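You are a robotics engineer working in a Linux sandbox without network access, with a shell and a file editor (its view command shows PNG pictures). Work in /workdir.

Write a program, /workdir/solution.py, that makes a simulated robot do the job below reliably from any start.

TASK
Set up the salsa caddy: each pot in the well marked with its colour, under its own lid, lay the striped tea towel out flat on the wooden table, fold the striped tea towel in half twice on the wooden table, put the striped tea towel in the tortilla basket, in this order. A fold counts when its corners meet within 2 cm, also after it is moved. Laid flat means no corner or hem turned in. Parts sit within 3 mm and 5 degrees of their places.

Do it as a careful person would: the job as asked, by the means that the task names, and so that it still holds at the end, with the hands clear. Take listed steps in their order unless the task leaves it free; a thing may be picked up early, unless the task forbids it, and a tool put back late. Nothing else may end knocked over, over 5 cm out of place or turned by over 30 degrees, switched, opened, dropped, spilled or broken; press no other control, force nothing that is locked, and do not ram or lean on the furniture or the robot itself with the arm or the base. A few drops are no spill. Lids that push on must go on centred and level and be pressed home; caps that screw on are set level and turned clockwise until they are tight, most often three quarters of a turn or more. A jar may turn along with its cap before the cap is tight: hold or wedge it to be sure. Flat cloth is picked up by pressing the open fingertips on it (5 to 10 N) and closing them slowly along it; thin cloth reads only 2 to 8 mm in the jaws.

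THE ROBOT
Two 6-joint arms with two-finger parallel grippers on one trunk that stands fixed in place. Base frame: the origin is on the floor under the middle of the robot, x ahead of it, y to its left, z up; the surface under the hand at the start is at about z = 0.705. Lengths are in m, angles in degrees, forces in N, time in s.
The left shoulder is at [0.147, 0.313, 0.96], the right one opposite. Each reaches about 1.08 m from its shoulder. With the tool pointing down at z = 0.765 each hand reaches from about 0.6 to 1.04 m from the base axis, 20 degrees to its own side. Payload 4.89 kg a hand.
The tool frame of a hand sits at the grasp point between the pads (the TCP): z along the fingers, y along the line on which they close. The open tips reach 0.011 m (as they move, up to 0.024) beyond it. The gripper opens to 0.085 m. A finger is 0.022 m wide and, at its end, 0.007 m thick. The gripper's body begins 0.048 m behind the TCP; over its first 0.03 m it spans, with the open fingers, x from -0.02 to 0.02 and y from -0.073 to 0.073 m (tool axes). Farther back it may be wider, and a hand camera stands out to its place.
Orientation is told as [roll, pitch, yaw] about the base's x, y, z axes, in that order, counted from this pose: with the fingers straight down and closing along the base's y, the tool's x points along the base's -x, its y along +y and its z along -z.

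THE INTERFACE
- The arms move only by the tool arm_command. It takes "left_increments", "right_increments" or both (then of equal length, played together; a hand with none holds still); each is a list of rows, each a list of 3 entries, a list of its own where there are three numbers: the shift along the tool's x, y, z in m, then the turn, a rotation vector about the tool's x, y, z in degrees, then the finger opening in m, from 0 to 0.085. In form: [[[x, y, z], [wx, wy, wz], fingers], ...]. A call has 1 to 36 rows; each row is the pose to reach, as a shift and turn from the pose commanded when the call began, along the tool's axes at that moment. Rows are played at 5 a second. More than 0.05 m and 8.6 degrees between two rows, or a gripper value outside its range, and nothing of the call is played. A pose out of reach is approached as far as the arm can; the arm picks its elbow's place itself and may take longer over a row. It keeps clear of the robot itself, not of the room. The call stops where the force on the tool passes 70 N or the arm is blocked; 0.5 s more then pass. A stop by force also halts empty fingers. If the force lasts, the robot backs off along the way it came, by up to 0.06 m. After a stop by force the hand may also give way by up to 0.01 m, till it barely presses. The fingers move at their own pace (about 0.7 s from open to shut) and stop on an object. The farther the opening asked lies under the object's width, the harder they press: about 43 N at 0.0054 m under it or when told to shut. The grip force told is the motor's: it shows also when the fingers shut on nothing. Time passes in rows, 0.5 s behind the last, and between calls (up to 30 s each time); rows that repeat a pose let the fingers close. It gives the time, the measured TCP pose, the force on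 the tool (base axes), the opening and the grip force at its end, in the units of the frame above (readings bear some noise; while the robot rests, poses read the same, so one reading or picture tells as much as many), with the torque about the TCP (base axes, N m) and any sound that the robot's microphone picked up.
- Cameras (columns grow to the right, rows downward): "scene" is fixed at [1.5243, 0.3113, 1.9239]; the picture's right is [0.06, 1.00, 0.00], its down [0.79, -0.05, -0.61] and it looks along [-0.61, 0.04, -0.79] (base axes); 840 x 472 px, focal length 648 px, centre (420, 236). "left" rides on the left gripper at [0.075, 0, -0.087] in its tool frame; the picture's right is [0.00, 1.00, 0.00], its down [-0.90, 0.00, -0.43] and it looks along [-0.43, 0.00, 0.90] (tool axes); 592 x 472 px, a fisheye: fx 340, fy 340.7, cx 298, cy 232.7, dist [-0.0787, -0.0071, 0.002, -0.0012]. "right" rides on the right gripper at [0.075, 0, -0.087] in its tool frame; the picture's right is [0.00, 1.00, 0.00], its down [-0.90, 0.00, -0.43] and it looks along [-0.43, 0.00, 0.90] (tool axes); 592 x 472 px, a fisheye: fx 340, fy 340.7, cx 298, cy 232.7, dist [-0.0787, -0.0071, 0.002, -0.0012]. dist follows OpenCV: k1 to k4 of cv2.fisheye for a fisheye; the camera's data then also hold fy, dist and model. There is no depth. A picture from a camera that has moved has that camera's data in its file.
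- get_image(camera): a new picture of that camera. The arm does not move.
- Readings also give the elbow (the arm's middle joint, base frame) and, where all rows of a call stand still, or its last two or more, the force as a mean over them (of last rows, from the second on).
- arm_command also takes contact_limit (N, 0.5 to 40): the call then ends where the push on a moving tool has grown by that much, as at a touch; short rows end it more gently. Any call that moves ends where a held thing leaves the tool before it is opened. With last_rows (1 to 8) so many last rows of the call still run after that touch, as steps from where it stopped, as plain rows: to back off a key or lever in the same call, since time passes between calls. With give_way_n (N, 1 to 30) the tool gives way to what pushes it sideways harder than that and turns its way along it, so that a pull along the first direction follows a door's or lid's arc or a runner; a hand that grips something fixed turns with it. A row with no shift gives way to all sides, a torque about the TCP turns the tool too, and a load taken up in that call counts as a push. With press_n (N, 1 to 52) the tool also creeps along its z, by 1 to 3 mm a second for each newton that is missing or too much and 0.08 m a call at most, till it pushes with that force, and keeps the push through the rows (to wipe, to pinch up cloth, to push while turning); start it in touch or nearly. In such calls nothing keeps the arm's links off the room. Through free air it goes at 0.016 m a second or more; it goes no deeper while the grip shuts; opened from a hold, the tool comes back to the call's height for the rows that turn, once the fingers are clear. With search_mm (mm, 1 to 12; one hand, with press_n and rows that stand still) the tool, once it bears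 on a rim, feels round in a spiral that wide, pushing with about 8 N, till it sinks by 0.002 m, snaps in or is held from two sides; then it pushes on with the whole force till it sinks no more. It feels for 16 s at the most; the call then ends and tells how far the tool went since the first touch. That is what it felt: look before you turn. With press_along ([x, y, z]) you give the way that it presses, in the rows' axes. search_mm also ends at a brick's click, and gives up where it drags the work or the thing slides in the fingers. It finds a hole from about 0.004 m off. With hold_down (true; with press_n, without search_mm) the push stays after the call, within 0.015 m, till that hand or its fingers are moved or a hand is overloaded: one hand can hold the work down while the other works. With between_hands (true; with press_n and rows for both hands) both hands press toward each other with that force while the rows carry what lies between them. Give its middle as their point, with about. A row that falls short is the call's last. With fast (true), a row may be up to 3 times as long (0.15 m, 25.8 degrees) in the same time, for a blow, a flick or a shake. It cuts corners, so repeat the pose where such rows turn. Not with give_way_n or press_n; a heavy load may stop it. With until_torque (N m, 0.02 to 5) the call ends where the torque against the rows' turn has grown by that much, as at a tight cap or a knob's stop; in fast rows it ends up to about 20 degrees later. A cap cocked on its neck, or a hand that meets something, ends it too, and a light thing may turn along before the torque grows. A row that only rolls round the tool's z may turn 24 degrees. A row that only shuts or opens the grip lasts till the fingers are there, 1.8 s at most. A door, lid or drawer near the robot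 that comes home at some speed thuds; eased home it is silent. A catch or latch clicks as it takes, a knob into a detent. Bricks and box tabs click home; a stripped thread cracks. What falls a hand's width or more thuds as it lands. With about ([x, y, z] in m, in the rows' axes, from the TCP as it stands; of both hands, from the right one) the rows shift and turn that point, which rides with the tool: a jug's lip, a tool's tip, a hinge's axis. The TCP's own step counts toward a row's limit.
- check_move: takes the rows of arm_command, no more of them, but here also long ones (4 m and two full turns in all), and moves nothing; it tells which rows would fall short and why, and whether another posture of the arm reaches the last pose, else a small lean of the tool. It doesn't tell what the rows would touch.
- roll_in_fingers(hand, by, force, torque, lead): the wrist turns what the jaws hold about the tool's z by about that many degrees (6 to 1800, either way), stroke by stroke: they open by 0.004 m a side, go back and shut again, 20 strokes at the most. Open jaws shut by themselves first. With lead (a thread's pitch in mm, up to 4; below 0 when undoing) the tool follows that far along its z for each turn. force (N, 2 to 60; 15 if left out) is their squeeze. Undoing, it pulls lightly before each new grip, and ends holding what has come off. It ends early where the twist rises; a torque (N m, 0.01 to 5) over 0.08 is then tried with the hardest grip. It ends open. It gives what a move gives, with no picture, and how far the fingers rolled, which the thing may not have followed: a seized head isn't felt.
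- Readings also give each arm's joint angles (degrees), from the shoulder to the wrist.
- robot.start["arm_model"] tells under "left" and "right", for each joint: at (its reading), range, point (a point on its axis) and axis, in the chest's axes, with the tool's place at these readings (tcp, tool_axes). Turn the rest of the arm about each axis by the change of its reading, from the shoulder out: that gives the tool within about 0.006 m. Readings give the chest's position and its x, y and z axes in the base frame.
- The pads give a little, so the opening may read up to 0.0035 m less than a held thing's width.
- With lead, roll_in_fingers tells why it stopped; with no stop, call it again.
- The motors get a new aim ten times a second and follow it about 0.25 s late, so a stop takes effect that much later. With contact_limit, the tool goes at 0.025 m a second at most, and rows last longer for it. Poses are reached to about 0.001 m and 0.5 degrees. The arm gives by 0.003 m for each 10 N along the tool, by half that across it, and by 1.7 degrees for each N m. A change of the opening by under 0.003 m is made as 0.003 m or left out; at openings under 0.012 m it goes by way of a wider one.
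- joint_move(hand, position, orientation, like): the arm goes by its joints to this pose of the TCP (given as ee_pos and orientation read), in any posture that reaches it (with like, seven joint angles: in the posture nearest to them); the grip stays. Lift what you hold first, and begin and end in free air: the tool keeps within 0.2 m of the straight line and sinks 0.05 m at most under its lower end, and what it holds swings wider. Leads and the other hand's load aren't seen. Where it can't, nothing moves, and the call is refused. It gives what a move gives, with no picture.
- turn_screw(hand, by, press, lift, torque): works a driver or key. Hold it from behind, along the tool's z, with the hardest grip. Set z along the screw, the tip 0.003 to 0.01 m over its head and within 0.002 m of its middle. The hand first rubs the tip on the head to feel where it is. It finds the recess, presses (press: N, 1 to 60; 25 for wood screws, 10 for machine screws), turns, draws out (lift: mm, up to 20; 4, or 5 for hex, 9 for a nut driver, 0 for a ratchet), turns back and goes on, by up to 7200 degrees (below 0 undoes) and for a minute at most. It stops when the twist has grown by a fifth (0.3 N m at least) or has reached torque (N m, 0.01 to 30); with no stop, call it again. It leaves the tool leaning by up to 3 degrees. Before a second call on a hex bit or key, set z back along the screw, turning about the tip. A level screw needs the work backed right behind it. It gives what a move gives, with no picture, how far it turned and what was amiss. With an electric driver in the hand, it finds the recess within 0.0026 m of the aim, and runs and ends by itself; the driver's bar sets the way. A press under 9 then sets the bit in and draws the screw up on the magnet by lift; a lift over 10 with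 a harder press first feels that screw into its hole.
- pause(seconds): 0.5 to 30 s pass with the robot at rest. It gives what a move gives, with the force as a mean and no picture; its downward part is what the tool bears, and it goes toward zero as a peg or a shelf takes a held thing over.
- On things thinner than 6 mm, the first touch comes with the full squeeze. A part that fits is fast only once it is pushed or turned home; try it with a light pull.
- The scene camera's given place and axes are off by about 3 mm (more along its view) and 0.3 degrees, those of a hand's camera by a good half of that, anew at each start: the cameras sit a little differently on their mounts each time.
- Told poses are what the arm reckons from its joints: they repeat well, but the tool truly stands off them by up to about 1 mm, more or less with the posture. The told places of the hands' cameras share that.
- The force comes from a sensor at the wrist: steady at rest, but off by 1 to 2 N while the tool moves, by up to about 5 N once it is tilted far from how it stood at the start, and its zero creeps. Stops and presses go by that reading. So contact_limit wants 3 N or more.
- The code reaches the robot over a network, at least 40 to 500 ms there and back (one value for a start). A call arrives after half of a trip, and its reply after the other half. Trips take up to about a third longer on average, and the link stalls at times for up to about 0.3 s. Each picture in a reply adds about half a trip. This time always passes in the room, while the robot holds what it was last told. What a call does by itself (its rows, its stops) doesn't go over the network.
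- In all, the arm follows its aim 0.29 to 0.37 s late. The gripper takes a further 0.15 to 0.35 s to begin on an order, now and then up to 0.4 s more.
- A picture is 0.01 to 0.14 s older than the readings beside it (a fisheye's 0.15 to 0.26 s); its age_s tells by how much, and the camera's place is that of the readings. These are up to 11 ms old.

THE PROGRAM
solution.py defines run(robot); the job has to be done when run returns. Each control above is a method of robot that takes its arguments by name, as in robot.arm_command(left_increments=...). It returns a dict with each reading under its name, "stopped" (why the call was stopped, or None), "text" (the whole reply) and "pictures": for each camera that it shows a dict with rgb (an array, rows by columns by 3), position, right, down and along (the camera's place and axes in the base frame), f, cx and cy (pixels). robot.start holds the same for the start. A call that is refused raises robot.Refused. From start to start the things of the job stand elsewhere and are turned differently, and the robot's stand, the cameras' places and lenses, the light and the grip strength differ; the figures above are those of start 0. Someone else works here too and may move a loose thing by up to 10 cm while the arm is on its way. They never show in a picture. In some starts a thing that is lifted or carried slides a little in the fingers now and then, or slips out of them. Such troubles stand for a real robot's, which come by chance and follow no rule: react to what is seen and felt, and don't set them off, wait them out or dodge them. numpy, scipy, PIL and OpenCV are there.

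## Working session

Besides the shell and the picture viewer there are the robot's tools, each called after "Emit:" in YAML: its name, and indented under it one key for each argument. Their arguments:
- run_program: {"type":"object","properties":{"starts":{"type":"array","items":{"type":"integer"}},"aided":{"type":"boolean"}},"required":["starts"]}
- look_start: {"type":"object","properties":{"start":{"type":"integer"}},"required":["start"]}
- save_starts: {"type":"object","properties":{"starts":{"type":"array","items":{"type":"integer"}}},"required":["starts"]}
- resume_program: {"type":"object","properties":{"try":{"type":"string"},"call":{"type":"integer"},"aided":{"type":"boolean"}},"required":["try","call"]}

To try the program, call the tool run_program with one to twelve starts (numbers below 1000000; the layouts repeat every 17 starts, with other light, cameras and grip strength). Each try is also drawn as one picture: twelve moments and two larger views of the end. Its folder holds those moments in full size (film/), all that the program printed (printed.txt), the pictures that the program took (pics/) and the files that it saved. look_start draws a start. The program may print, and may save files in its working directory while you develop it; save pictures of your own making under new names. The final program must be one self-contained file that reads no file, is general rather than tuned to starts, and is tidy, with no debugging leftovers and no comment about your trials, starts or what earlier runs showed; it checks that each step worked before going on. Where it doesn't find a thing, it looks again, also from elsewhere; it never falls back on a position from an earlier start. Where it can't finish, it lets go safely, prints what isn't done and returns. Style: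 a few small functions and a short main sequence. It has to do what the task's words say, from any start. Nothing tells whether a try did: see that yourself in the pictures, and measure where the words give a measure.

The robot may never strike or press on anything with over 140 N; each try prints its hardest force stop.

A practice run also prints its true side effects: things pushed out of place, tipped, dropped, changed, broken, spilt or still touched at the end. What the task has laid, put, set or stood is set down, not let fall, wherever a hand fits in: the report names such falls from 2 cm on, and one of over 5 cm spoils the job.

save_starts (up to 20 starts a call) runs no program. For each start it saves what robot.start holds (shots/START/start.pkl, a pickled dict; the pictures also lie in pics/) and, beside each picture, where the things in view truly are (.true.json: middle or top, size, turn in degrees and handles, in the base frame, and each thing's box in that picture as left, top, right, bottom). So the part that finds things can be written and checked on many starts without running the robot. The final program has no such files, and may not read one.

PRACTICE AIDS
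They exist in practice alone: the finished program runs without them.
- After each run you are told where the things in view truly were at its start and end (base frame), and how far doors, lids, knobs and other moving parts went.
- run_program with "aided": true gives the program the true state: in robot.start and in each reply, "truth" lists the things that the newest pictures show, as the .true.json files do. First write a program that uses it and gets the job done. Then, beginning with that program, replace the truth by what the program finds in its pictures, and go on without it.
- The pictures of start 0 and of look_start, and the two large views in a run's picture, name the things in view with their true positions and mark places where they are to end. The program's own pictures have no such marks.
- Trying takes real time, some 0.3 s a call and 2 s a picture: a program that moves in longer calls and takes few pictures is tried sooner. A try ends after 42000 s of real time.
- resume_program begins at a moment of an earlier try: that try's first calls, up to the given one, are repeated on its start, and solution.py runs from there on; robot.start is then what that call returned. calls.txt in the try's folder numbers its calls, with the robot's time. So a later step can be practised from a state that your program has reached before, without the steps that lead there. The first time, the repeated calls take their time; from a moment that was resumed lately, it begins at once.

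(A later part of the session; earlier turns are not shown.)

View /workdir/viz/b.png

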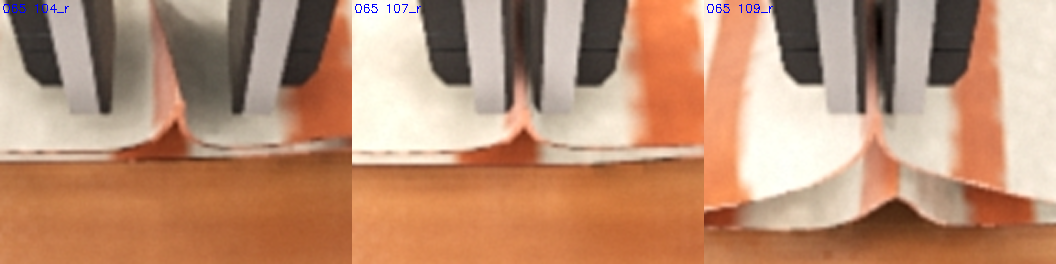

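```bash
cd /workdir && ls && wc -l src/*.py && cat src/60_towel.py
```

```text
build.py
dev
m.py
mock.py
montage.py
pics
runs
seq.py
shots
solution.py
src
start0
t1.py
t10.py
t11.py
t12.py
t13.py
t14.py
t15.py
t16.py
t17.py
t18.py
t19.py
t2.py
t20.py
t21.py
t22.py
t23.py
t24.py
t25.py
t26.py
t27.py
t28.py
t29.py
t3.py
t30.py
t4.py
t5.py
t6.py
t7.py
t8.py
t9.py
tr.py
v.py
viz
x.sh
z.py
zs.py
zz.py
  165 src/10_geom.py
  105 src/20_arms.py
  133 src/30_ware.py
  157 src/40_salsa.py
  215 src/50_see_towel.py
  348 src/60_towel.py
   18 src/70_main.py
 1141 total


# ---------------------------------------------------------------- handling the towel

PINCH, TOUCH = 0.04, TABLE + 0.026          # the opening for a pinch; the TCP's height with the fingertips on the table
OTHER = {'left': 'right', 'right': 'left'}
Fold = namedtuple('Fold', 'before insets openings force lean rest tilt leave')
Fold.__doc__ = """The towel's size before; where and how wide the near and the far hand pinch it, the least that the near
one must then read, and how they lean apart; how far from the table's edge they set the fold down, and how tilted;
where they then go, ahead and up."""
FOLDS = (Fold(np.array([WIDE, LONG]), (0.016, 0.016), (PINCH, PINCH), force=6, lean=0, rest=0.245, tilt=0, leave=(0.035, 0.008)),
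         Fold(np.array([LONG / 2, WIDE]), (0.014, 0.014), (0.052, 0.048), force=8, lean=12, rest=0.21, tilt=12, leave=(0.008, 0.048)))
PACKET = np.array([WIDE / 2, LONG / 2])


class Lost(Exception):
    """The towel is not where, or not as, it should be."""


class Towel:
    """Works on the towel in the room between the table's edge, the caddy and the basket."""

    def __init__(self, arms, caddy):
        wells = np.array(list(caddy.wells.values()))
        self.arms, self.holding, self.basket = arms, set(), None
        self.edge, self.y = wells[:, 0].mean() - 0.14, wells[:, 1].min() - 0.33

    # looking

    def aside(self, hand):
        return To(at((self.edge + 0.12, self.y + 0.42 * SIDE[hand]), 1.08), 0, OPEN)

    def view(self, xy, z=TABLE + 0.455, yaw=0):
        self.arms.move({'left': [To(at(xy, z), yaw, OPEN)], 'right': [self.aside('right')]})
        return self.arms.picture('left')

    def room(self):
        return Grid((self.edge, self.edge + 0.36), (self.y - 0.275, self.y + 0.275), 0.002)

    def look(self):
        """The towel on the table; it is fetched there if it lies in the basket."""
        for shift in ((0, 0), (0, 0), (0.05, 0.1), (0.05, -0.1)):
            cloth = Cloth(self.view(np.add((self.edge + 0.175, self.y), shift)), self.room())
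            if cloth.area > 0.008:
                return cloth
            self.fetch(self.look_in_basket())
        raise GiveUp('the towel is not to be seen')

    def look_in_basket(self):
        middle = self.basket.middle
        return Cloth(self.view(middle + (0.01, 0), TABLE + 0.3), Grid.around(middle, 0.2, 0.002), TABLE + 0.01)

    def look_closely(self):
        """The whole of the folded towel."""
        cloth = self.look()
        return Cloth(self.view(cloth.box().middle + (0.02, 0), TABLE + 0.3), self.room()).whole()

    def find_edge(self):
        for shift in (0, -0.08, 0.08):
            edge = find_table_edge(self.view((self.edge + 0.175 + shift, self.y)))
            if edge:
                return edge + 0.004
        raise GiveUp("the table's edge is not to be seen")

    def find_basket(self):
        for shift in ((0, 0), (-0.05, 0.15), (-0.05, -0.15)):
            near = np.add((self.edge + 0.46, self.y + 0.07), shift)
            basket = find_basket(self.view(near - (0.04, 0), TABLE + 0.345), near)
            if basket:
                return basket._replace(middle=basket.middle + 0.006)
        raise GiveUp('the tortilla basket is not to be seen')

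    def make_room(self):
        """Square the basket up, and ease it back a little if the towel would not fit before it."""
        self.edge, self.basket, arms = self.find_edge(), self.find_basket(), self.arms
        for _ in range(2):
            basket = self.basket
            if corners_of(basket)[:, 0].min() > self.edge + WIDE + 0.05 and abs(basket.angle) < 4:
                break
            wall = (BASKET[1] + 0.006) / 2
            grasp = at(basket.middle + wall * ray(basket.angle + 90), TABLE + 0.04)
            goal = at(basket.middle + (np.clip(self.edge + 0.495 - basket.middle[0], 0, 0.035), wall), grasp[2])
            arms.move({'left': [To(grasp + 0.1 * UP, basket.angle, 0.055), To(grasp + 0.035 * UP)]})
            if not arms.move({'left': [To(grasp)]}, step=0.005, contact_limit=5):
                arms.move({'left': [To(opening=0.002)]})
                if 0.003 < arms.opening('left') < 0.02:
                    arms.move({'left': [To(goal, 0)]}, step=0.008)
                arms.move({'left': [To(opening=0.04)]})
            arms.move({'left': [arms.above('left', 0.08)]})
            self.basket = self.find_basket()

    # taking hold, carrying and letting go

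    def holds(self, hand):
        return self.arms.opening(hand) > 0.0004

    def carry(self, ways, step=0.035):
        if self.arms.move(ways, step) or not all(map(self.holds, self.holding)):
            raise Lost

    def gather(self, spots, draw=0.0, force=6):
        """Shut the jaws on cloth at {hand: waypoint}; meanwhile the hands may draw inward, so that the inner fingers stay put."""
        arms = self.arms
        self.carry({hand: [spot._replace(position=at(spot.position, TOUCH + rise), opening=spot.opening or PINCH) for rise in (0.13, 0.04)]
                    for hand, spot in spots.items()}, 0.045)
        arms.move({hand: [arms.above(hand, -0.048)] for hand in spots}, step=0.005, contact_limit=4)
        if max(arms.position(hand)[2] for hand in spots) < TOUCH + 0.022:
            arms.move({hand: [To(), To()] for hand in spots}, press_n=force)
            arms.move({hand: [aim._replace(position=aim.position - share * draw * SIDE[hand] * at(ray(aim.yaw + 90), 0),
                                           opening=aim.opening + share * (0.012 - aim.opening)) for share in (1 / 3, 2 / 3, 1)]
                       for hand, aim in arms.aim.items() if hand in spots}, step=0.004, press_n=force)
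            arms.move({hand: [arms.above(hand, 0.003)._replace(opening=0)] for hand in spots})

    def pinch(self, spots, draw=0.0, force=6):
        """Gather cloth and lift it a little; tells whether each of the hands holds some."""
        arms = self.arms
        self.gather(spots, draw, force)
        arms.move({hand: [arms.above(hand, 0.03)] for hand in spots}, step=0.015)
        self.holding |= {hand for hand in spots if self.holds(hand) and arms.aim[hand].opening == 0}
        return self.holding >= set(spots)

    def abreast(self, span, *way, opening=None):
        """Waypoints (distance from the table's edge, height) for both hands, side by side."""
        return {hand: [To(at((max(self.edge + x, 0.31), self.y + span / 2 * side), TOUCH + rise), 0, opening) for x, rise in way]
                for hand, side in SIDE.items()}

    def stretch(self, height, most):
        """Hold the towel up between the hands and part them till it is taut; gives the span."""
        def span():
            return np.linalg.norm(self.arms.position('left') - self.arms.position('right'))
        self.carry(self.abreast(np.clip(span() - 0.015, 0.17, most), (0.18, height)))
        self.arms.move(self.abreast(most, (0.18, height)), step=0.005, contact_limit=3)
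        if not all(map(self.holds, SIDE)):
            raise Lost
        print('   SPAN', r3(span() - 0.004))
        return span() - 0.004

    def spread(self, span, way, x):
        """Draw the stretched towel down onto the table. The pinched ends land moving inward, so that no tip
        gets under them, and the opening fingers stroke them out again."""
        self.carry(self.abreast(span, *way, (x, 0.025)), 0.03)
        self.carry(self.abreast(span - 0.04, (x + np.copysign(0.02, way[-1][0] - x), 0.002)), 0.008)
        self.arms.move({hand: [To()] + out for hand, out in self.abreast(span + PINCH + 0.012, (x, 0.002), opening=PINCH).items()},
                       step=0.006, press_n=3)
        self.rise()

    def rise(self):
        self.arms.move({hand: [self.arms.above(hand, 0.09)] for hand in self.holding})
        self.holding = set()

    def let_go(self, hands):
        arms = self.arms
        for hand in hands:
            arms.move({hand: [To(opening=PINCH), arms.above(hand, max(0.9 - arms.position(hand)[2], 0)), self.aside(hand)]})
        self.holding -= set(hands)

    def put_down(self):
        """Lay whatever is still held down in the middle of the room and let go."""
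        arms = self.arms
        self.holding = set(filter(self.holds, self.holding))
        self.let_go(sorted(set(SIDE) - self.holding))
        if self.holding:
            way = ((0.1, 1.0), (0.17, TOUCH + 0.015)) if len(self.holding) == 2 else ((-0.08, 1.15), (0.17, TOUCH + 0.015))
            arms.move({hand: [To(at((self.edge + 0.16, self.y + y * SIDE[hand]), z), 0) for y, z in way] for hand in self.holding})
            arms.move({hand: [To(opening=PINCH)] for hand in self.holding})
            self.rise()

    def fetch(self, cloth):
        """Bring the towel from the basket back onto the table."""
        if cloth.area > 0.004:
            if self.pinch({'left': To(cloth.pinch_spot(self.basket.middle, [90], 0.008)[0], 0)}):
                self.arms.move({'left': [To(at(self.basket.middle, TABLE + 0.42))]})
            self.put_down()

    # laying it out flat

    def take_tip(self, cloth, tip, hand, attempt):
        """Pinch along the stripes or across them: a slanting pinch would crease the corner into a dog-ear."""
        angles = wrap(cloth.stripes(tip.point + 0.03 * tip.inward) + np.array([0, 90]), 180, heading(tip.inward))
        yaws = sorted(wrap(angles + 90 * SIDE[hand]), key=abs)
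        yaws = [wrap(yaws[0], 180) if abs(yaws[0]) > 130 else yaws[0]] + [yaw for yaw in yaws[1:] if abs(yaw) < 110]
        xy, angle = cloth.pinch_spot(tip.point + 0.033 * tip.inward, np.add(yaws, 90), 0.004 + 0.003 * attempt)
        return self.pinch({hand: To(xy, angle - 90)}, force=6 + attempt)

    def take_tail(self, holder):
        """Let the towel hang from one hand, trail its lowest corner over the table and take that with the other hand."""
        hand, side, arms = OTHER[holder], SIDE[holder], self.arms
        start, path = np.array([self.edge + 0.08, self.y - 0.13 * side]), np.array([0.17, 0.35 * side])
        self.carry({holder: [arms.above(holder, 0.15), To(at(start, TOUCH + 0.53), 0), To(), To()], hand: [self.aside(hand)]}, 0.045)
        self.carry({holder: [To(at(start + share * path, TOUCH + rise)) for share, rise in ((0.3, 0.36), (0.75, 0.34), (1, 0.22))]}, 0.03)
        for attempt in range(3):
            self.carry({hand: [To(at(start + (0.1, 0.03 * side), TABLE + 0.32), 0, OPEN)]}, 0.045)
            cloth = Cloth(arms.picture(hand), self.room())
            tip = cloth.area > 0.003 and min(cloth.tips(), key=lambda tip: unit(path) @ tip.point + 0.01 * np.clip(tip.flaw, 1, 3))
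            if not tip or np.linalg.norm(tip.point - arms.position(holder)[:2]) < 0.2:
                self.carry({holder: [To(arms.aim[holder].position + (0.02, 0.015 * side, -0.07))]})
            elif self.take_tip(cloth, tip, hand, attempt):
                return
        raise Lost

    def open_up(self, cloth, attempt):
        """Stretch the towel between opposite corners and lay it down, which brings a long hem to the top."""
        tips = sorted(cloth.tips(), key=lambda tip: np.clip(tip.flaw, 1, 2) + 3 * tip.bulk)
        tip = tips[attempt // 2 % len(tips)]
        holder = 'right' if tip.point[1] < cloth.points[:, 1].mean() else 'left'
        self.arms.move({OTHER[holder]: [self.aside(OTHER[holder])]})
        if not self.take_tip(cloth, tip, holder, attempt % 2):
            raise Lost
        self.take_tail(holder)
        self.spread(self.stretch(0.31, 0.45), [(0.4, 0.3)], 0.07)

    def lay_by_hem(self, hem):
        """Lift the towel by the ends of a long hem and draw it onto the table again, the same face up."""
        if not self.pinch({hand: To(getattr(hem, hand), heading(hem.left - hem.right) - 90) for hand in SIDE}, draw=0.017):
            raise Lost
        high = WIDE + 0.032
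        span = self.stretch(high, LONG - 0.06)
        if hem.side > 0:
            self.spread(span, [(-0.04, high), (-0.04, high - 0.14)], WIDE - 0.006)
        else:
            self.spread(span, [(WIDE + 0.142, high)], 0.048)

    def stroke_out(self, cloth, corner):
        """Push a turned-in corner outward with the closed fingertips."""
        outward = unit(np.sign(corner - cloth.box().middle)) @ [ray(cloth.box().angle), ray(cloth.box().angle + 90)]
        hand = 'left' if outward[1] > 0 else 'right'
        start, yaw = corner - 0.07 * outward, wrap(heading(outward) - 90, 180)
        self.carry({hand: [To(at(start, TOUCH + rise), yaw, 0) for rise in (0.13, 0.005)], OTHER[hand]: [self.aside(OTHER[hand])]})
        self.arms.move({hand: [To(at(corner, TOUCH + 0.003))]}, step=0.005, contact_limit=5)
        self.arms.move({hand: [self.arms.above(hand, 0.09)]})

    def flatten(self):
        """The far hem is taken if it can be, since drawing the towel over the table's edge smooths it."""
        passes, failures = 0, 0
        for _ in range(40):
            cloth = self.look()
            whole = cloth.whole()
            print('LOOK', r3([whole.area / LONG / WIDE, whole.unevenness()], 2), r3([c.flaw for c in whole.corners()], 1), r3(whole.box().size))
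            if whole.unevenness() < 1:
                return whole
            ears, hems = whole.dog_ears(), sorted(cloth.long_hems(), key=lambda hem: hem.side < 0)
            try:
                if ears and passes == 2:
                    print('DO stroke', len(ears))
                    for corner in ears:
                        self.stroke_out(whole, corner)
                    passes += 1
                elif hems and passes < 6 and failures < 2:
                    hem = hems[(failures + (passes == 4)) % len(hems)]
                    print('DO hem', hem.side)
                    self.lay_by_hem(hem)
                    passes += 1
                else:
                    print('DO open')
                    passes = 0
                    self.open_up(cloth, failures)
                failures = 0
            except Lost:
                print('LOST')
                failures += 1
                self.put_down()
        raise GiveUp('the towel does not lie flat')

    # folding and stowing

    def fold(self, line, fold):
        """Lift the towel by both ends of its middle line, so that the halves hang together. Turn it square to the
        table's edge and draw it over that onto the table again, the fold ahead."""
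        arms, (near, far) = self.arms, line
        middle, start, half = (near + far) / 2, heading(far - near), np.linalg.norm(far - near) / 2

        def hands(*poses):
            return {hand: [To(at(xy + side * half * ray(angle), TOUCH + rise), angle, None,
                              chain([0, tilt, 0], max(side, 0) * fold.lean * at(ray(angle + 90), 0)))
                           for xy, rise, angle, tilt in poses] for hand, side in SIDE.items()}

        openings = dict(zip(('right', 'left'), fold.openings))
        held = self.pinch({hand: way[0]._replace(opening=openings[hand]) for hand, way in hands((middle, 0, start, 0)).items()}, force=fold.force)
        print('GRIP', 1 + (fold is FOLDS[1]), arms.opening('right'), arms.opening('left'))
        if not held:
            raise Lost
        y = self.y if fold is FOLDS[0] else np.clip(self.basket.middle[1], self.y - 0.1, self.y + 0.1)
        high, back, rest = fold.before[1] / 2 + 0.035, np.array([max(self.edge - 0.05, 0.3), self.y]), self.edge + fold.rest
        self.carry(hands(*[(middle + (back - middle) * share, high, start + (90 - start) * share, 0) for share in np.linspace(0, 1, 5)],
                         (back, 0.07, 90, 0)), 0.025)
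        self.carry(hands(((self.edge + 0.03, self.y), 0.03, 90, 0), ((rest - 0.025, y), 0.025, 90, fold.tilt), ((rest, y), 0.008, 90, fold.tilt)), 0.02)
        arms.move({hand: [To(opening=0.02)] for hand in SIDE})
        arms.move(hands(((rest + fold.leave[0], y), fold.leave[1], 90, fold.tilt)), step=0.012)
        self.rise()

    def stow(self, cloth):
        """Take the last fold by its faces, lift it over the basket's rim and draw the rest of the towel in behind it."""
        arms, box, basket = self.arms, cloth.box(), self.basket
        spine, way = cloth.halving_line()[1], ray(box.angle)
        self.carry({'left': [To(at(spine, TOUCH + rise), box.angle + 90, 0.05) for rise in (0.1, 0.03)]})
        arms.move({'left': [To(at(spine, TOUCH + 0.008))]}, step=0.005, contact_limit=6)
        arms.move({'left': [To(at(spine - 0.016 * share * way, TOUCH + 0.008), opening=0.05 * (1 - share)) for share in (0.25, 0.5, 0.75, 1)]})
        if not self.holds('left'):
            self.let_go(['left'])
            return False
        self.holding, ahead = {'left'}, ray(basket.angle)

        def over(distance, rise, lean):
            position = at(basket.middle + distance * ahead, TOUCH + rise)
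            return To(position, basket.angle + 90, None, max(lean, np.linalg.norm(lean_to_reach('left', position))) * at(ray(basket.angle - 90), 0))
        self.carry({'left': [over(-0.16, 0.085, 0), over(-0.07, 0.09, 0), over(0.02, 0.045, 15)]}, 0.02)
        self.carry({'left': [over(0.055, 0.03, 25), over(0.068, 0.022, 27)]}, 0.015)
        arms.move({'left': [To(opening=0.02)]})
        self.rise()
        return True

    def fold_and_check(self, cloth, fold, after):
        """Make a fold, again if the pinch failed, and check the shape that it leaves."""
        for shift in (0, 0.003, -0.003, 0):
            line = cloth.halving_line(fold.insets)
            if fold is FOLDS[1]:
                line = np.array([cloth.onto_stripe_edge(end) for end in line])
            self.fold(line + (0, shift), fold)
            cloth = self.look_closely()
            print('FOLDED', 1 + (fold is FOLDS[1]), r3(cloth.box().size), r3(cloth.area / cloth.box().size.prod(), 2))
            if cloth.measures(after):
                return cloth
            if not cloth.measures(fold.before):
                break
        raise Lost

    def put_away(self):
        """Fold the flat towel twice and stow it; begin again from the flat towel whenever that goes wrong."""
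        for _ in range(6):
            try:
                cloth = self.fold_and_check(self.flatten(), FOLDS[0], FOLDS[1].before)
                cloth = self.fold_and_check(cloth, FOLDS[1], PACKET)
                for _ in range(3):
                    self.basket = self.find_basket()
                    if self.stow(cloth):
                        break
                    cloth = self.look_closely()
                    if not cloth.measures(PACKET):
                        raise Lost
                cloth = self.look_in_basket().whole()
                print('FOLDED', 3, r3(cloth.box().size), r3(cloth.area / cloth.box().size.prod(), 2), r3(cloth.box().middle - self.basket.middle))
                if cloth.measures(PACKET) and np.linalg.norm(cloth.box().middle - self.basket.middle) < 0.035:
                    return
                self.fetch(cloth)
            except Lost:
                print('LOST FOLD')
                self.put_down()
        raise GiveUp('the towel is not folded and in the basket')
```

```bash
cd /workdir && cat src/50_see_towel.py src/70_main.py
```

```text
# ---------------------------------------------------------------- seeing the towel and its surroundings

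LONG, WIDE = 0.434, 0.311
BASKET, BASKET_RIM = np.array([0.214, 0.278]), TABLE + 0.036
Box = namedtuple('Box', 'middle angle size')       # a level rectangle; size is along the angle and across it
Tip = namedtuple('Tip', 'point inward along across flaw bulk')
Tip.__doc__ = """A tip of the outline with its ways into the cloth. The flaw is under 1 for a flat corner of the towel;
the bulk is the share of its surroundings that the cloth covers."""
Hem = namedtuple('Hem', 'right left side')         # side is 1 if the cloth lies toward the robot


def warmth(rgb):
    """About 0 for white, 0.5 to 1 for wood, more for the stripes."""
    return ndimage.gaussian_filter(np.log(rgb[..., 0] / rgb[..., 2]), 0.6)


def corners_of(box):
    return box.middle + (np.array([(-1, -1), (1, -1), (1, 1), (-1, 1)]) * box.size / 2) @ [ray(box.angle), ray(box.angle + 90)]


def find_table_edge(picture):
    """The x at which the bright, warm table top begins."""
    x, y, _ = picture['position']
    grid = Grid((x - 0.135, x + 0.05), (y - 0.2, y + 0.2), 0.001)
    rgb, seen = sample(picture, grid.points(TABLE))
    wood = warmth(rgb) + np.log(rgb[..., 0])
    steps = np.median((wood[6:] - wood[:-6]) * seen[:-6], 1)
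    return grid.xy[3 + steps.argmax(), 0, 0] if steps.max() > 0.25 else None


def find_basket(picture, near):
    """The basket's opening, which is yellower than all around it, or None."""
    grid, best = Grid.around((0, 0), 0.3, 0.003), (0.05, None)
    inner, outer = (tuple(np.rint(size[::-1] / grid.cell).astype(int) | 1) for size in (BASKET, BASKET + 0.06))
    for angle in np.arange(-36, 37, 1.5):
        xy = near + grid.xy @ np.array([ray(angle), ray(angle + 90)])
        rgb, seen = sample(picture, np.dstack([xy, np.full(xy.shape[:2], BASKET_RIM)]))
        yellow = np.log(rgb[..., 1] ** 2 / rgb[..., 0] / rgb[..., 2])
        yellow = np.clip(yellow - np.median(yellow[seen]), -0.05, 0.25) * seen
        score = 2.5 * (cv2.blur(yellow, inner) - cv2.blur(yellow, outer))
        if score.max() > best[0]:
            best = score.max(), Box(xy[np.unravel_index(score.argmax(), score.shape)], angle, BASKET)
    return best[1]


class Cloth:
    """The towel's white bands in one steep picture, with the stripes between them."""

    def __init__(self, picture, grid, z=TABLE + 0.002):
        self.rgb, self.seen = sample(picture, grid.points(z))
        self.grid, self.warm = grid, warmth(self.rgb)
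        self.white = self.white_bands(self.rgb, self.seen)
        body = ndimage.binary_fill_holes(grid.morph(self.white, cv2.MORPH_CLOSE, 0.022))
        self.cover(body & grid.morph(biggest(grid.morph(body, cv2.MORPH_OPEN, 0.016)), cv2.MORPH_DILATE, 0.014), self.white)
        rows, columns = np.gradient(grid.blur(self.warm, 0.002))
        self.grain = -(rows + 1j * columns) ** 2 * (self.depth > 0.004)      # twice the stripes' direction
        self.lay = np.arctan2(grid.blur(self.grain.imag, 0.01), grid.blur(self.grain.real, 0.01))
        self.white_depth = grid.depth(self.white & self.mask)

    def cover(self, mask, sharp):
        """Take a mask as the cloth; its rim counts where it is sharp."""
        self.mask, self.points, self.depth = mask, self.grid.xy[mask], self.grid.depth(mask)
        self.area, self.rim = len(self.points) * self.grid.cell ** 2, mask & sharp & (self.depth < self.grid.cell)

    def whole(self):
        """The cloth with a stripe that runs along its rim; the stripes farther in teach how it differs from the ground."""
        grid, colour, whole = self.grid, np.log(self.rgb), copy(self)
        stripes = colour[(self.white_depth < -0.003) & (self.depth > 0.004)]
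        ground = colour[self.seen & (np.abs(self.depth + 0.022) < 0.008)]
        if min(len(stripes), len(ground)) > 50:
            contrast = stripes.mean(0) - ground.mean(0)
            weights = np.linalg.solve(np.cov(stripes.T) + np.cov(ground.T) + 1e-4 * np.eye(3), contrast)
            hem = ((colour - ground.mean(0)) @ weights > 0.6 * contrast @ weights) & (self.depth > -0.016)
            whole.cover(biggest(grid.morph(grid.morph(self.mask | hem, cv2.MORPH_CLOSE, 0.006), cv2.MORPH_OPEN, 0.006)), True)
        return whole

    def white_bands(self, rgb, seen):
        """Grow the surely white up to sharp edges; glare fades softly into the wood and so stays out."""
        grid, blue = self.grid, rgb[..., 2]
        ground = ndimage.grey_closing(self.warm, size=2 * [int(0.07 / grid.cell)])
        sure = seen & (ground - self.warm > 0.5) & (blue > 1.25 * np.median(blue[seen]))
        sure &= biggest(grid.morph(grid.morph(sure, cv2.MORPH_CLOSE, 0.022), cv2.MORPH_OPEN, 0.02))
        if not sure.any():
            return sure
        excess, dim = self.warm - np.median(self.warm[sure]), blue / np.median(blue[sure])
        beside_edge = grid.morph(ndimage.gaussian_gradient_magnitude(self.warm, 1) > 0.07, cv2.MORPH_DILATE, 0.012)
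        seeds = np.where(sure & beside_edge & (np.abs(excess) < 0.07), 1, 2 * (~seen | (np.abs(excess - 0.1) > 0.32) | (dim < 0.45)))
        image = np.uint8(np.clip(np.dstack([60 + 200 * excess, 100 * dim, 0 * dim]), 0, 255))
        labels = cv2.watershed(np.pad(image, ((1, 1), (1, 1), (0, 0))), np.pad(seeds.astype(np.int32), 1))[1:-1, 1:-1]
        return (labels == 1) | (labels < 0) & (excess < 0.35)

    def inside(self, xy):
        return self.grid.read(self.depth, xy)

    def tips(self):
        hull = cv2.approxPolyDP(cv2.convexHull(np.float32(1000 * self.points)), 6, True)[:, 0].astype(float) / 1000
        return [self.tip_at(point) for point in hull]

    def tip_at(self, point):
        """One of the towel's corners has two straight edges that meet squarely, one of them along the stripes."""
        distance = np.linalg.norm(self.grid.xy - point, axis=-1)
        inward, bulk = unit(self.grid.xy[self.mask & (distance < 0.05)].mean(0) - point), self.mask[distance < 0.05].mean()
        grain = self.grain[distance < 0.08].sum()
        rim = self.grid.xy[self.rim & (distance > 0.02) & (distance < 0.08)]
        edges = [rim[side * (rim - point) @ ray(heading(inward) + 90) > 0] for side in (1, -1)]
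        if min(map(len, edges)) < 10:
            return Tip(point, inward, inward, inward, 9.0, bulk)
        ways, normals = np.array([np.linalg.svd(edge - edge.mean(0))[2] for edge in edges]).swapaxes(0, 1)
        apex = np.linalg.lstsq(normals, [edge.mean(0) @ normal for edge, normal in zip(edges, normals)], rcond=None)[0]
        along, across = sorted((way * np.sign(way @ inward) for way in ways), key=lambda way: abs(wrap(2 * heading(way) - np.degrees(np.angle(grain)))))
        flaw = max(np.linalg.norm(self.points - apex, axis=1).min() / 0.008, abs(along @ across) / 0.25,
                   max(np.std(edge @ normal) for edge, normal in zip(edges, normals)) / 0.0027,
                   abs(wrap(2 * heading(along) - np.degrees(np.angle(grain)))) / 25)
        return Tip(apex if flaw < 2 else point, inward, along, across, flaw, bulk)

    def pinch_spot(self, point, angles, margin):
        """The place nearest to a point where both fingertips rest on cloth, and the line along which they close."""
        spots = Grid.around(point, 0.09, 0.002).xy.reshape(-1, 2)
        best = (np.inf, None, None)
        for angle in angles:
            tips = np.array(list(product((-0.0235, 0, 0.0235), (-0.008, 0.008)))) @ [ray(angle), ray(angle + 90)]
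            cost = np.linalg.norm(spots - point, axis=1) + 5 * np.maximum(margin - self.inside(spots[:, None] + tips).min(1), 0)
            best = min(best, (cost.min(), spots[cost.argmin()], angle), key=lambda choice: choice[0])
        return best[1:]

    def stripes(self, xy, reach=0.04):
        """The heading of the stripes about a point."""
        return np.degrees(np.angle(self.grain[np.linalg.norm(self.grid.xy - xy, axis=-1) < reach].sum())) / 2

    def parallel(self, angle):
        """1 where the stripes run at this heading, -1 where they run across it."""
        return np.cos(self.lay - np.radians(2 * angle))

    def long_bands(self):
        """The middle lines, from right to left, of the white bands that show for nearly the towel's length."""
        across, along = np.moveaxis(Grid((-0.24, 0.24), (-0.3, 0.3), 0.003).xy[..., None], 2, 0)
        runs, bands = [], []
        for angle, bend in product(range(30, 151, 3), (-0.5, 0, 0.5)):
            xy = self.points.mean(0) + along * ray(angle) + (across + bend * along ** 2) * ray(angle + 90)
            inside = self.grid.read(np.minimum(1000 * self.white_depth - 1.5, self.parallel(angle) - 0.3), xy) > 0
            labels, _ = ndimage.label(inside, [[0, 0, 0], [1, 1, 1], [0, 0, 0]])
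            runs += [xy[run][0] for run in ndimage.find_objects(labels) if run[1].stop - run[1].start > 112]
        for run in sorted(runs, key=len, reverse=True):
            if all(np.linalg.norm(band - run[len(run) // 2], axis=1).min() > 0.025 for band in bands):
                shifts = np.outer(np.linspace(-0.016, 0.016, 17), ray(heading(run[-1] - run[0]) + 90))
                middle = shifts[self.grid.read(self.white_depth, run[:, None] + shifts).argmax(1)]
                bands.append(run + ndimage.median_filter(middle, (21, 1)))
        return bands

    def long_hems(self):
        """Where to pinch the long hems that lie on top, the best first: in their outermost white band, near its ends."""
        hems, tips = [], self.tips()
        for band in self.long_bands():
            angle = heading(band[-1] - band[0])
            across, neighbour = ray(angle + 90), (self.parallel(angle) > 0.6) & (self.white_depth > 0.009)
            beside = [self.grid.read(neighbour, band + np.array([0.04, 0.05])[:, None, None] * side * across).max(0).mean() for side in (1, -1)]
            if min(beside) > 0.3 or max(beside) < 0.45:
                continue
            side, spots, merit = np.sign(beside[0] - beside[1]), [], 0.003 * len(band)
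            for end, inward in ((band[0], ray(angle)), (band[-1], -ray(angle))):
                spot = end + 0.03 * inward - 0.014 * side * across
                tip = min(tips, key=lambda tip: np.linalg.norm(tip.point - end))
                if np.linalg.norm(tip.point - end) < 0.06:
                    spot += inward * min((tip.point - end) @ inward, 0)
                    merit += 0.03 * (2 - min(tip.flaw, 2))
                spots.append(self.pinch_spot(spot, [angle], 0.004)[0])
            hems.append((merit, Hem(*spots, side)))
        return [hem for _, hem in sorted(hems, key=lambda pair: -pair[0])]

    def box(self):
        """The least rectangle around the outline, its first size more along x."""
        middle, size, angle = cv2.minAreaRect(np.float32(1000 * self.points))
        return Box(np.array(middle) / 1000, wrap(angle, 90), np.array(size)[::1 if abs(wrap(angle, 180)) < 45 else -1] / 1000)

    def corners(self):
        """The tips nearest to the corners of the box."""
        return [self.tip_at(self.points[np.linalg.norm(self.points - xy, axis=1).argmin()]) for xy in corners_of(self.box())]

    def unevenness(self):
        """Under 1 if the towel lies flat: it has its full size, and no corner or hem is turned in."""
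        corners = self.corners()
        a, b, c, d = (corner.point for corner in corners)
        sides = np.linalg.norm([b - a, c - d, d - a, c - b], axis=1)
        return max(*(corner.flaw / 1.15 for corner in corners), *np.abs(sides - (WIDE, WIDE, LONG, LONG)) / 0.014,
                   (1 - self.area / WIDE / LONG) / 0.035)

    def measures(self, size):
        """Whether the outline is a well filled rectangle of about this size."""
        found = self.box().size if self.area else np.zeros(2)
        return np.abs(found - size - 0.004).max() < 0.02 and self.area > 0.9 * found.prod()

    def dog_ears(self):
        """The corners of the box that a towel which otherwise lies flat leaves bare."""
        if not self.measures(np.array([WIDE, LONG])):
            return []
        return [xy for xy, tip in zip(corners_of(self.box()), self.corners())
                if tip.flaw > 1.15 and 0.007 < np.linalg.norm(self.points - xy, axis=1).min() < 0.04]

    def halving_line(self, insets=(0, 0)):
        """Two points, near its ends, of the line that runs away from the robot and halves the cloth."""
        axes = np.array([ray(self.box().angle), ray(self.box().angle + 90)])
        along, across = axes @ self.points.T
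        core = along[np.abs(across - across.mean()) < 0.025]
        ends = np.percentile(core, 0.5) + insets[0], np.percentile(core, 99.5) - insets[1]
        return np.array([(end, (np.max(section) + np.min(section)) / 2) for end in ends
                         for section in [across[np.abs(along - end) < 0.022]]]) @ axes

    def onto_stripe_edge(self, point):
        """The nearest place on the edge of a stripe."""
        angle, offsets = self.stripes(point), np.linspace(-0.008, 0.008, 33)
        across = point + offsets[:, None] * ray(angle + 90)
        steepness = self.grid.read(np.abs(self.grain), across[:, None] + np.linspace(-0.01, 0.01, 7)[:, None] * ray(angle)).mean(1)
        return across[np.argmax(steepness * (1 - (offsets / 0.01) ** 2))]


# ---------------------------------------------------------------- the job

def run(robot):
    arms, todo = Arms(robot), ['set up the salsa caddy', 'lay out, fold and stow the tea towel']
    try:
        arms.move({'right': [To([0.45, -0.25, 1.1], 0)], 'left': [To([0.575, 0.58, 1.05], 0)]})
        salsa = Salsa(arms)
        salsa.set_up()
        todo.pop(0)
        towel = Towel(arms, salsa.caddy)
        towel.make_room()
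        towel.put_away()
        print('The job is done.')
    except GiveUp as reason:
        print(f"Stopped because {reason}. Not done: {'; '.join(todo)}.")
    arms.move({hand: [arms.above(hand, max(1.05 - arms.position(hand)[2], 0))] for hand in SIDE})
```

```bash
cd /workdir && cat src/10_geom.py src/20_arms.py
```

```text
"""Set up the salsa caddy, then spread, fold and stow the striped tea towel."""
from collections import Counter, namedtuple
from copy import copy
from itertools import permutations, product

import cv2
import numpy as np
from scipy import ndimage
from scipy.optimize import least_squares
from scipy.spatial.transform import Rotation

SIDE = {'left': 1, 'right': -1}
UP = np.array([0.0, 0.0, 1.0])
WOOD = np.array([1.32, 1.0, 0.745])


class GiveUp(Exception):
    """A step cannot be finished."""


# ---------------------------------------------------------------- geometry

def unit(v):
    return np.asarray(v, float) / (np.linalg.norm(v) + 1e-12)


def heading(v):
    return float(np.degrees(np.arctan2(v[1], v[0])))


def ray(angle):
    return np.array([np.cos(np.radians(angle)), np.sin(np.radians(angle))])


def wrap(angle, period=360.0, middle=0.0):
    return (angle - middle + period / 2) % period - period / 2 + middle


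def at(xy, z):
    return np.array([xy[0], xy[1], z], float)


def turn(rotation_vector):
    return Rotation.from_rotvec(rotation_vector, degrees=True).as_matrix()


def chain(second, first):
    """One turn after another, all as rotation vectors."""
    return Rotation.from_matrix(turn(second) @ turn(first)).as_rotvec(degrees=True)


def lean_between(a, b):
    """The shortest turn from one direction to another, as a rotation vector."""
    return unit(np.cross(a, b)) * np.degrees(np.arctan2(np.linalg.norm(np.cross(a, b)), np.dot(a, b)))


def tool(yaw=0.0, roll=0.0, pitch=0.0):
    """Tool axes for an orientation as the robot tells it."""
    return Rotation.from_euler('xyz', [roll, pitch, yaw], degrees=True).as_matrix() @ np.diag([-1.0, 1.0, -1.0])


def project(picture, points):
    """Pixels (column, row) of points of the base frame."""
    axes = np.array([picture['right'], picture['down'], picture['along']], float)
    local = (np.asarray(points, float) - picture['position']) @ axes.T
    across = np.hypot(local[..., 0], local[..., 1]) + 1e-9
    angle = np.minimum(np.arctan2(across, local[..., 2]), 1.35)
    if picture.get('model') == 'fisheye':
        radius = angle * np.polyval([*picture['dist'][::-1], 1.0], angle ** 2)
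    else:
        radius = np.tan(angle)
    return np.stack([picture['cx'] + picture['f'] * radius * local[..., 0] / across,
                     picture['cy'] + picture.get('fy', picture['f']) * radius * local[..., 1] / across], -1)


def onto_level(picture, points, z):
    """Where the lines of sight through some points meet the level z."""
    eye = np.array(picture['position'], float)
    return eye[:2] + (points[..., :2] - eye[:2]) * ((z - eye[2]) / (points[..., 2:] - eye[2]))


def unhidden(picture, pixels):
    """Which pixels show the room rather than the camera's rim or the open fingers."""
    u, v = pixels[..., 0], pixels[..., 1]
    rows, columns = picture['rgb'].shape[:2]
    inside = (u > 1) & (v > 1) & (u < columns - 2) & (v < rows - 2)
    if picture.get('model') != 'fisheye':
        return inside
    u, v = np.abs(u - picture['cx']), v - picture['cy']
    return inside & (np.hypot(u, v) < 292) & ((v < 34) | ((u < 88) & (v < 170)) | (v < 34 + 0.9 * (u - 160)) & (v < 95))


def colour_gains(picture):
    """The gains for red, green and blue that give the wood in a picture its usual hue."""
    r, g, b = picture['rgb'].reshape(-1, 3).T + 1.0
    wood = (r > np.maximum(110, 1.25 * b)) & (g < 250)
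    if np.sum(wood & (r < 250)) < 2000:
        return np.ones(3)
    return WOOD / [np.median((r / g)[wood & (r < 250)]), 1, np.median((b / g)[wood])]


def balanced(picture, gains):
    """The picture without its colour cast; overexposed red is restored from green and blue as it would be on wood."""
    r, g, b = np.moveaxis(picture['rgb'] * gains, -1, 0)
    restored = np.minimum(g + np.clip(1.25 * (g - b), 0, 0.32 * g), 255)
    return dict(picture, rgb=np.float32(np.dstack([np.maximum(r, restored * (picture['rgb'][..., 0] > 250)), g, b]).clip(0, 255)))


def sample(picture, points):
    """Colours that a picture shows at a sheet of points, and where it shows any."""
    pixels = project(picture, points).astype(np.float32)
    colours = cv2.remap(picture['rgb'], pixels[..., 0], pixels[..., 1], cv2.INTER_LINEAR)
    return colours.astype(np.float32) + 1, unhidden(picture, pixels)


class Grid:
    """A level raster: rows run along x, columns along y."""

    def __init__(self, x, y, cell):
        self.cell, self.origin = cell, np.array([x[0], y[0]])
        self.xy = np.stack(np.meshgrid(np.arange(*x, cell), np.arange(*y, cell), indexing='ij'), -1)

    @classmethod
    def around(cls, xy, half, cell):
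        return cls((xy[0] - half, xy[0] + half), (xy[1] - half, xy[1] + half), cell)

    def points(self, z):
        return np.dstack([self.xy, np.full(self.xy.shape[:2], z)])

    def read(self, image, xy):
        index = (np.asarray(xy) - self.origin) / self.cell
        return ndimage.map_coordinates(image.astype(np.float32), np.moveaxis(np.atleast_2d(index), -1, 0), order=1)

    def blur(self, image, sigma):
        return ndimage.gaussian_filter(image.astype(np.float32), sigma / self.cell)

    def depth(self, mask):
        """The distance to the mask's border, negative outside it."""
        inside, outside = (cv2.distanceTransform(np.pad(m, 1, constant_values=edge).astype(np.uint8), cv2.DIST_L2, 5)
                           for m, edge in ((mask, False), (~mask, True)))
        return (np.where(inside > 0, inside - 0.5, 0.5 - outside))[1:-1, 1:-1] * self.cell

    def border(self, mask):
        """Points along the mask's outer borders."""
        contours, _ = cv2.findContours(mask.astype(np.uint8), cv2.RETR_EXTERNAL, cv2.CHAIN_APPROX_NONE)
        return self.origin + np.vstack([c[:, 0, ::-1] for c in contours] + [np.zeros((0, 2))]) * self.cell

    def morph(self, mask, operation, diameter):
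        size = int(round(diameter / self.cell)) | 1
        kernel = cv2.getStructuringElement(cv2.MORPH_ELLIPSE, (size, size))
        padded = np.pad(mask.astype(np.uint8), size)
        return cv2.morphologyEx(padded, operation, kernel)[size:-size, size:-size] > 0


def parts(mask):
    labels, count = ndimage.label(mask)
    return [labels == k for k in range(1, count + 1)]


def biggest(mask, weight=None):
    """The connected part of a mask that has the most weight."""
    labels, count = ndimage.label(mask)
    if not count:
        return mask
    return labels == 1 + np.argmax(ndimage.sum(mask if weight is None else weight, labels, range(1, count + 1)))


# ---------------------------------------------------------------- the arms

OPEN = 0.085
To = namedtuple('To', 'position yaw opening lean', defaults=(None, None, None, None))
To.__doc__ = """A waypoint. What is None stays as it is; without a lean the hand leans just enough to reach."""


def lean_to_reach(hand, position):
    """The least outward lean (a rotation vector) that brings a position within the arm's reach."""
    outward = position[:2] - (0.06, 0.42 * SIDE[hand])
    radius = np.sqrt(max(outward @ outward - 0.134 ** 2, 0))
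    for angle in range(0, 61):
        cos, sin = ray(angle)
        if np.hypot(radius - 0.242 * sin - 0.1 * cos, position[2] + 0.242 * cos - 0.1 * sin - 0.96) < 0.8:
            break
    return angle * at(ray(heading(outward) - 90), 0)


class Arms:
    """Plays waypoints on one arm or both and keeps the latest readings."""

    def __init__(self, robot):
        self.robot, self.now = robot, dict(robot.start)
        self.aim = {hand: self.measured(hand, min(self.opening(hand), OPEN)) for hand in SIDE}
        self.gains = {hand: colour_gains(robot.start['pictures'][hand]) for hand in SIDE}

    def position(self, hand):
        return np.array(self.now[hand + '_ee_pos'], float)

    def force(self, hand):
        return np.array(self.now[hand + '_ft_force'], float)

    def moment(self, hand):
        return np.array(self.now[hand + '_moment'], float)

    def opening(self, hand):
        return self.now[hand + '_opening']

    def axes(self, hand):
        roll, pitch, yaw = self.now[hand + '_orientation']
        return tool(yaw, roll, pitch)

    def measured(self, hand, opening):
        """The pose that the arm must be aiming at, from where it stands and how hard it pushes."""
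        axes = self.axes(hand)
        lean = lean_between(-UP, axes[:, 2])
        push = max(0.0, -self.force(hand) @ axes[:, 2])
        position = self.position(hand) + axes[:, 2] * 0.0003 * push * (push > 2.5)
        return To(position, heading(turn(-lean) @ -axes[:, 0]), opening, lean)

    def rows(self, ways, step):
        """The same number of poses for each hand, so that the hands pass their waypoints together."""
        rows, last = {hand: [] for hand in ways}, {hand: self.aim[hand] for hand in ways}
        for index in range(max(map(len, ways.values()))):
            goals, count = {}, 1
            for hand, way in ways.items():
                goal, old = way[index] if index < len(way) else To(), last[hand]
                if goal.position is not None and goal.lean is None:
                    goal = goal._replace(lean=lean_to_reach(hand, np.asarray(goal.position)))
                goals[hand] = goal = To(*(o if g is None else np.asarray(g, float) for o, g in zip(old, goal)))
                angle = np.hypot(goal.yaw - old.yaw, np.linalg.norm(goal.lean - old.lean))
                count = max(count, int(np.ceil(max(np.linalg.norm(goal.position - old.position) / step, angle / 8))))
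            for hand, goal in goals.items():
                rows[hand] += [To(*(o + (g - o) * k / count for o, g in zip(last[hand], goal)))
                               for k in range(1, count + 1)]
            last = goals
        return rows

    def increments(self, hand, poses):
        start = self.aim[hand]
        back = (turn(start.lean) @ tool(start.yaw)).T
        return [[(back @ (pose.position - start.position)).tolist(),
                 Rotation.from_matrix(back @ turn(pose.lean) @ tool(pose.yaw)).as_rotvec(degrees=True).tolist(),
                 float(np.clip(pose.opening, 0, OPEN))] for pose in poses]

    def move(self, ways, step=0.045, **options):
        """Play {hand: waypoints}; tells why the move stopped early, if it did."""
        rows = self.rows(ways, step)
        for first in range(0, max(map(len, rows.values())), 36):
            part = {hand: poses[first:first + 36] for hand, poses in rows.items()}
            reply = self.robot.arm_command(**{hand + '_increments': self.increments(hand, poses)
                                              for hand, poses in part.items()}, **options)
            self.now.update(reply)
            stopped = reply['stopped']
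            for hand, poses in part.items():
                found = self.measured(hand, poses[-1].opening)
                astray = np.linalg.norm(found.position - poses[-1].position)
                self.aim[hand] = found if astray > 0.0025 or reply['stopped'] or 'press_n' in options else poses[-1]
                if astray > 0.02 and not options:
                    stopped = stopped or 'fell short'
            if stopped:
                return stopped
        return None

    def toward(self, hand, position):
        """The waypoint that shifts the hand without turning it."""
        return To(position, lean=self.aim[hand].lean)

    def above(self, hand, rise):
        return self.toward(hand, self.aim[hand].position + rise * UP)

    def picture(self, hand):
        return balanced(self.robot.get_image(camera=hand)['pictures'][hand], self.gains[hand])
```

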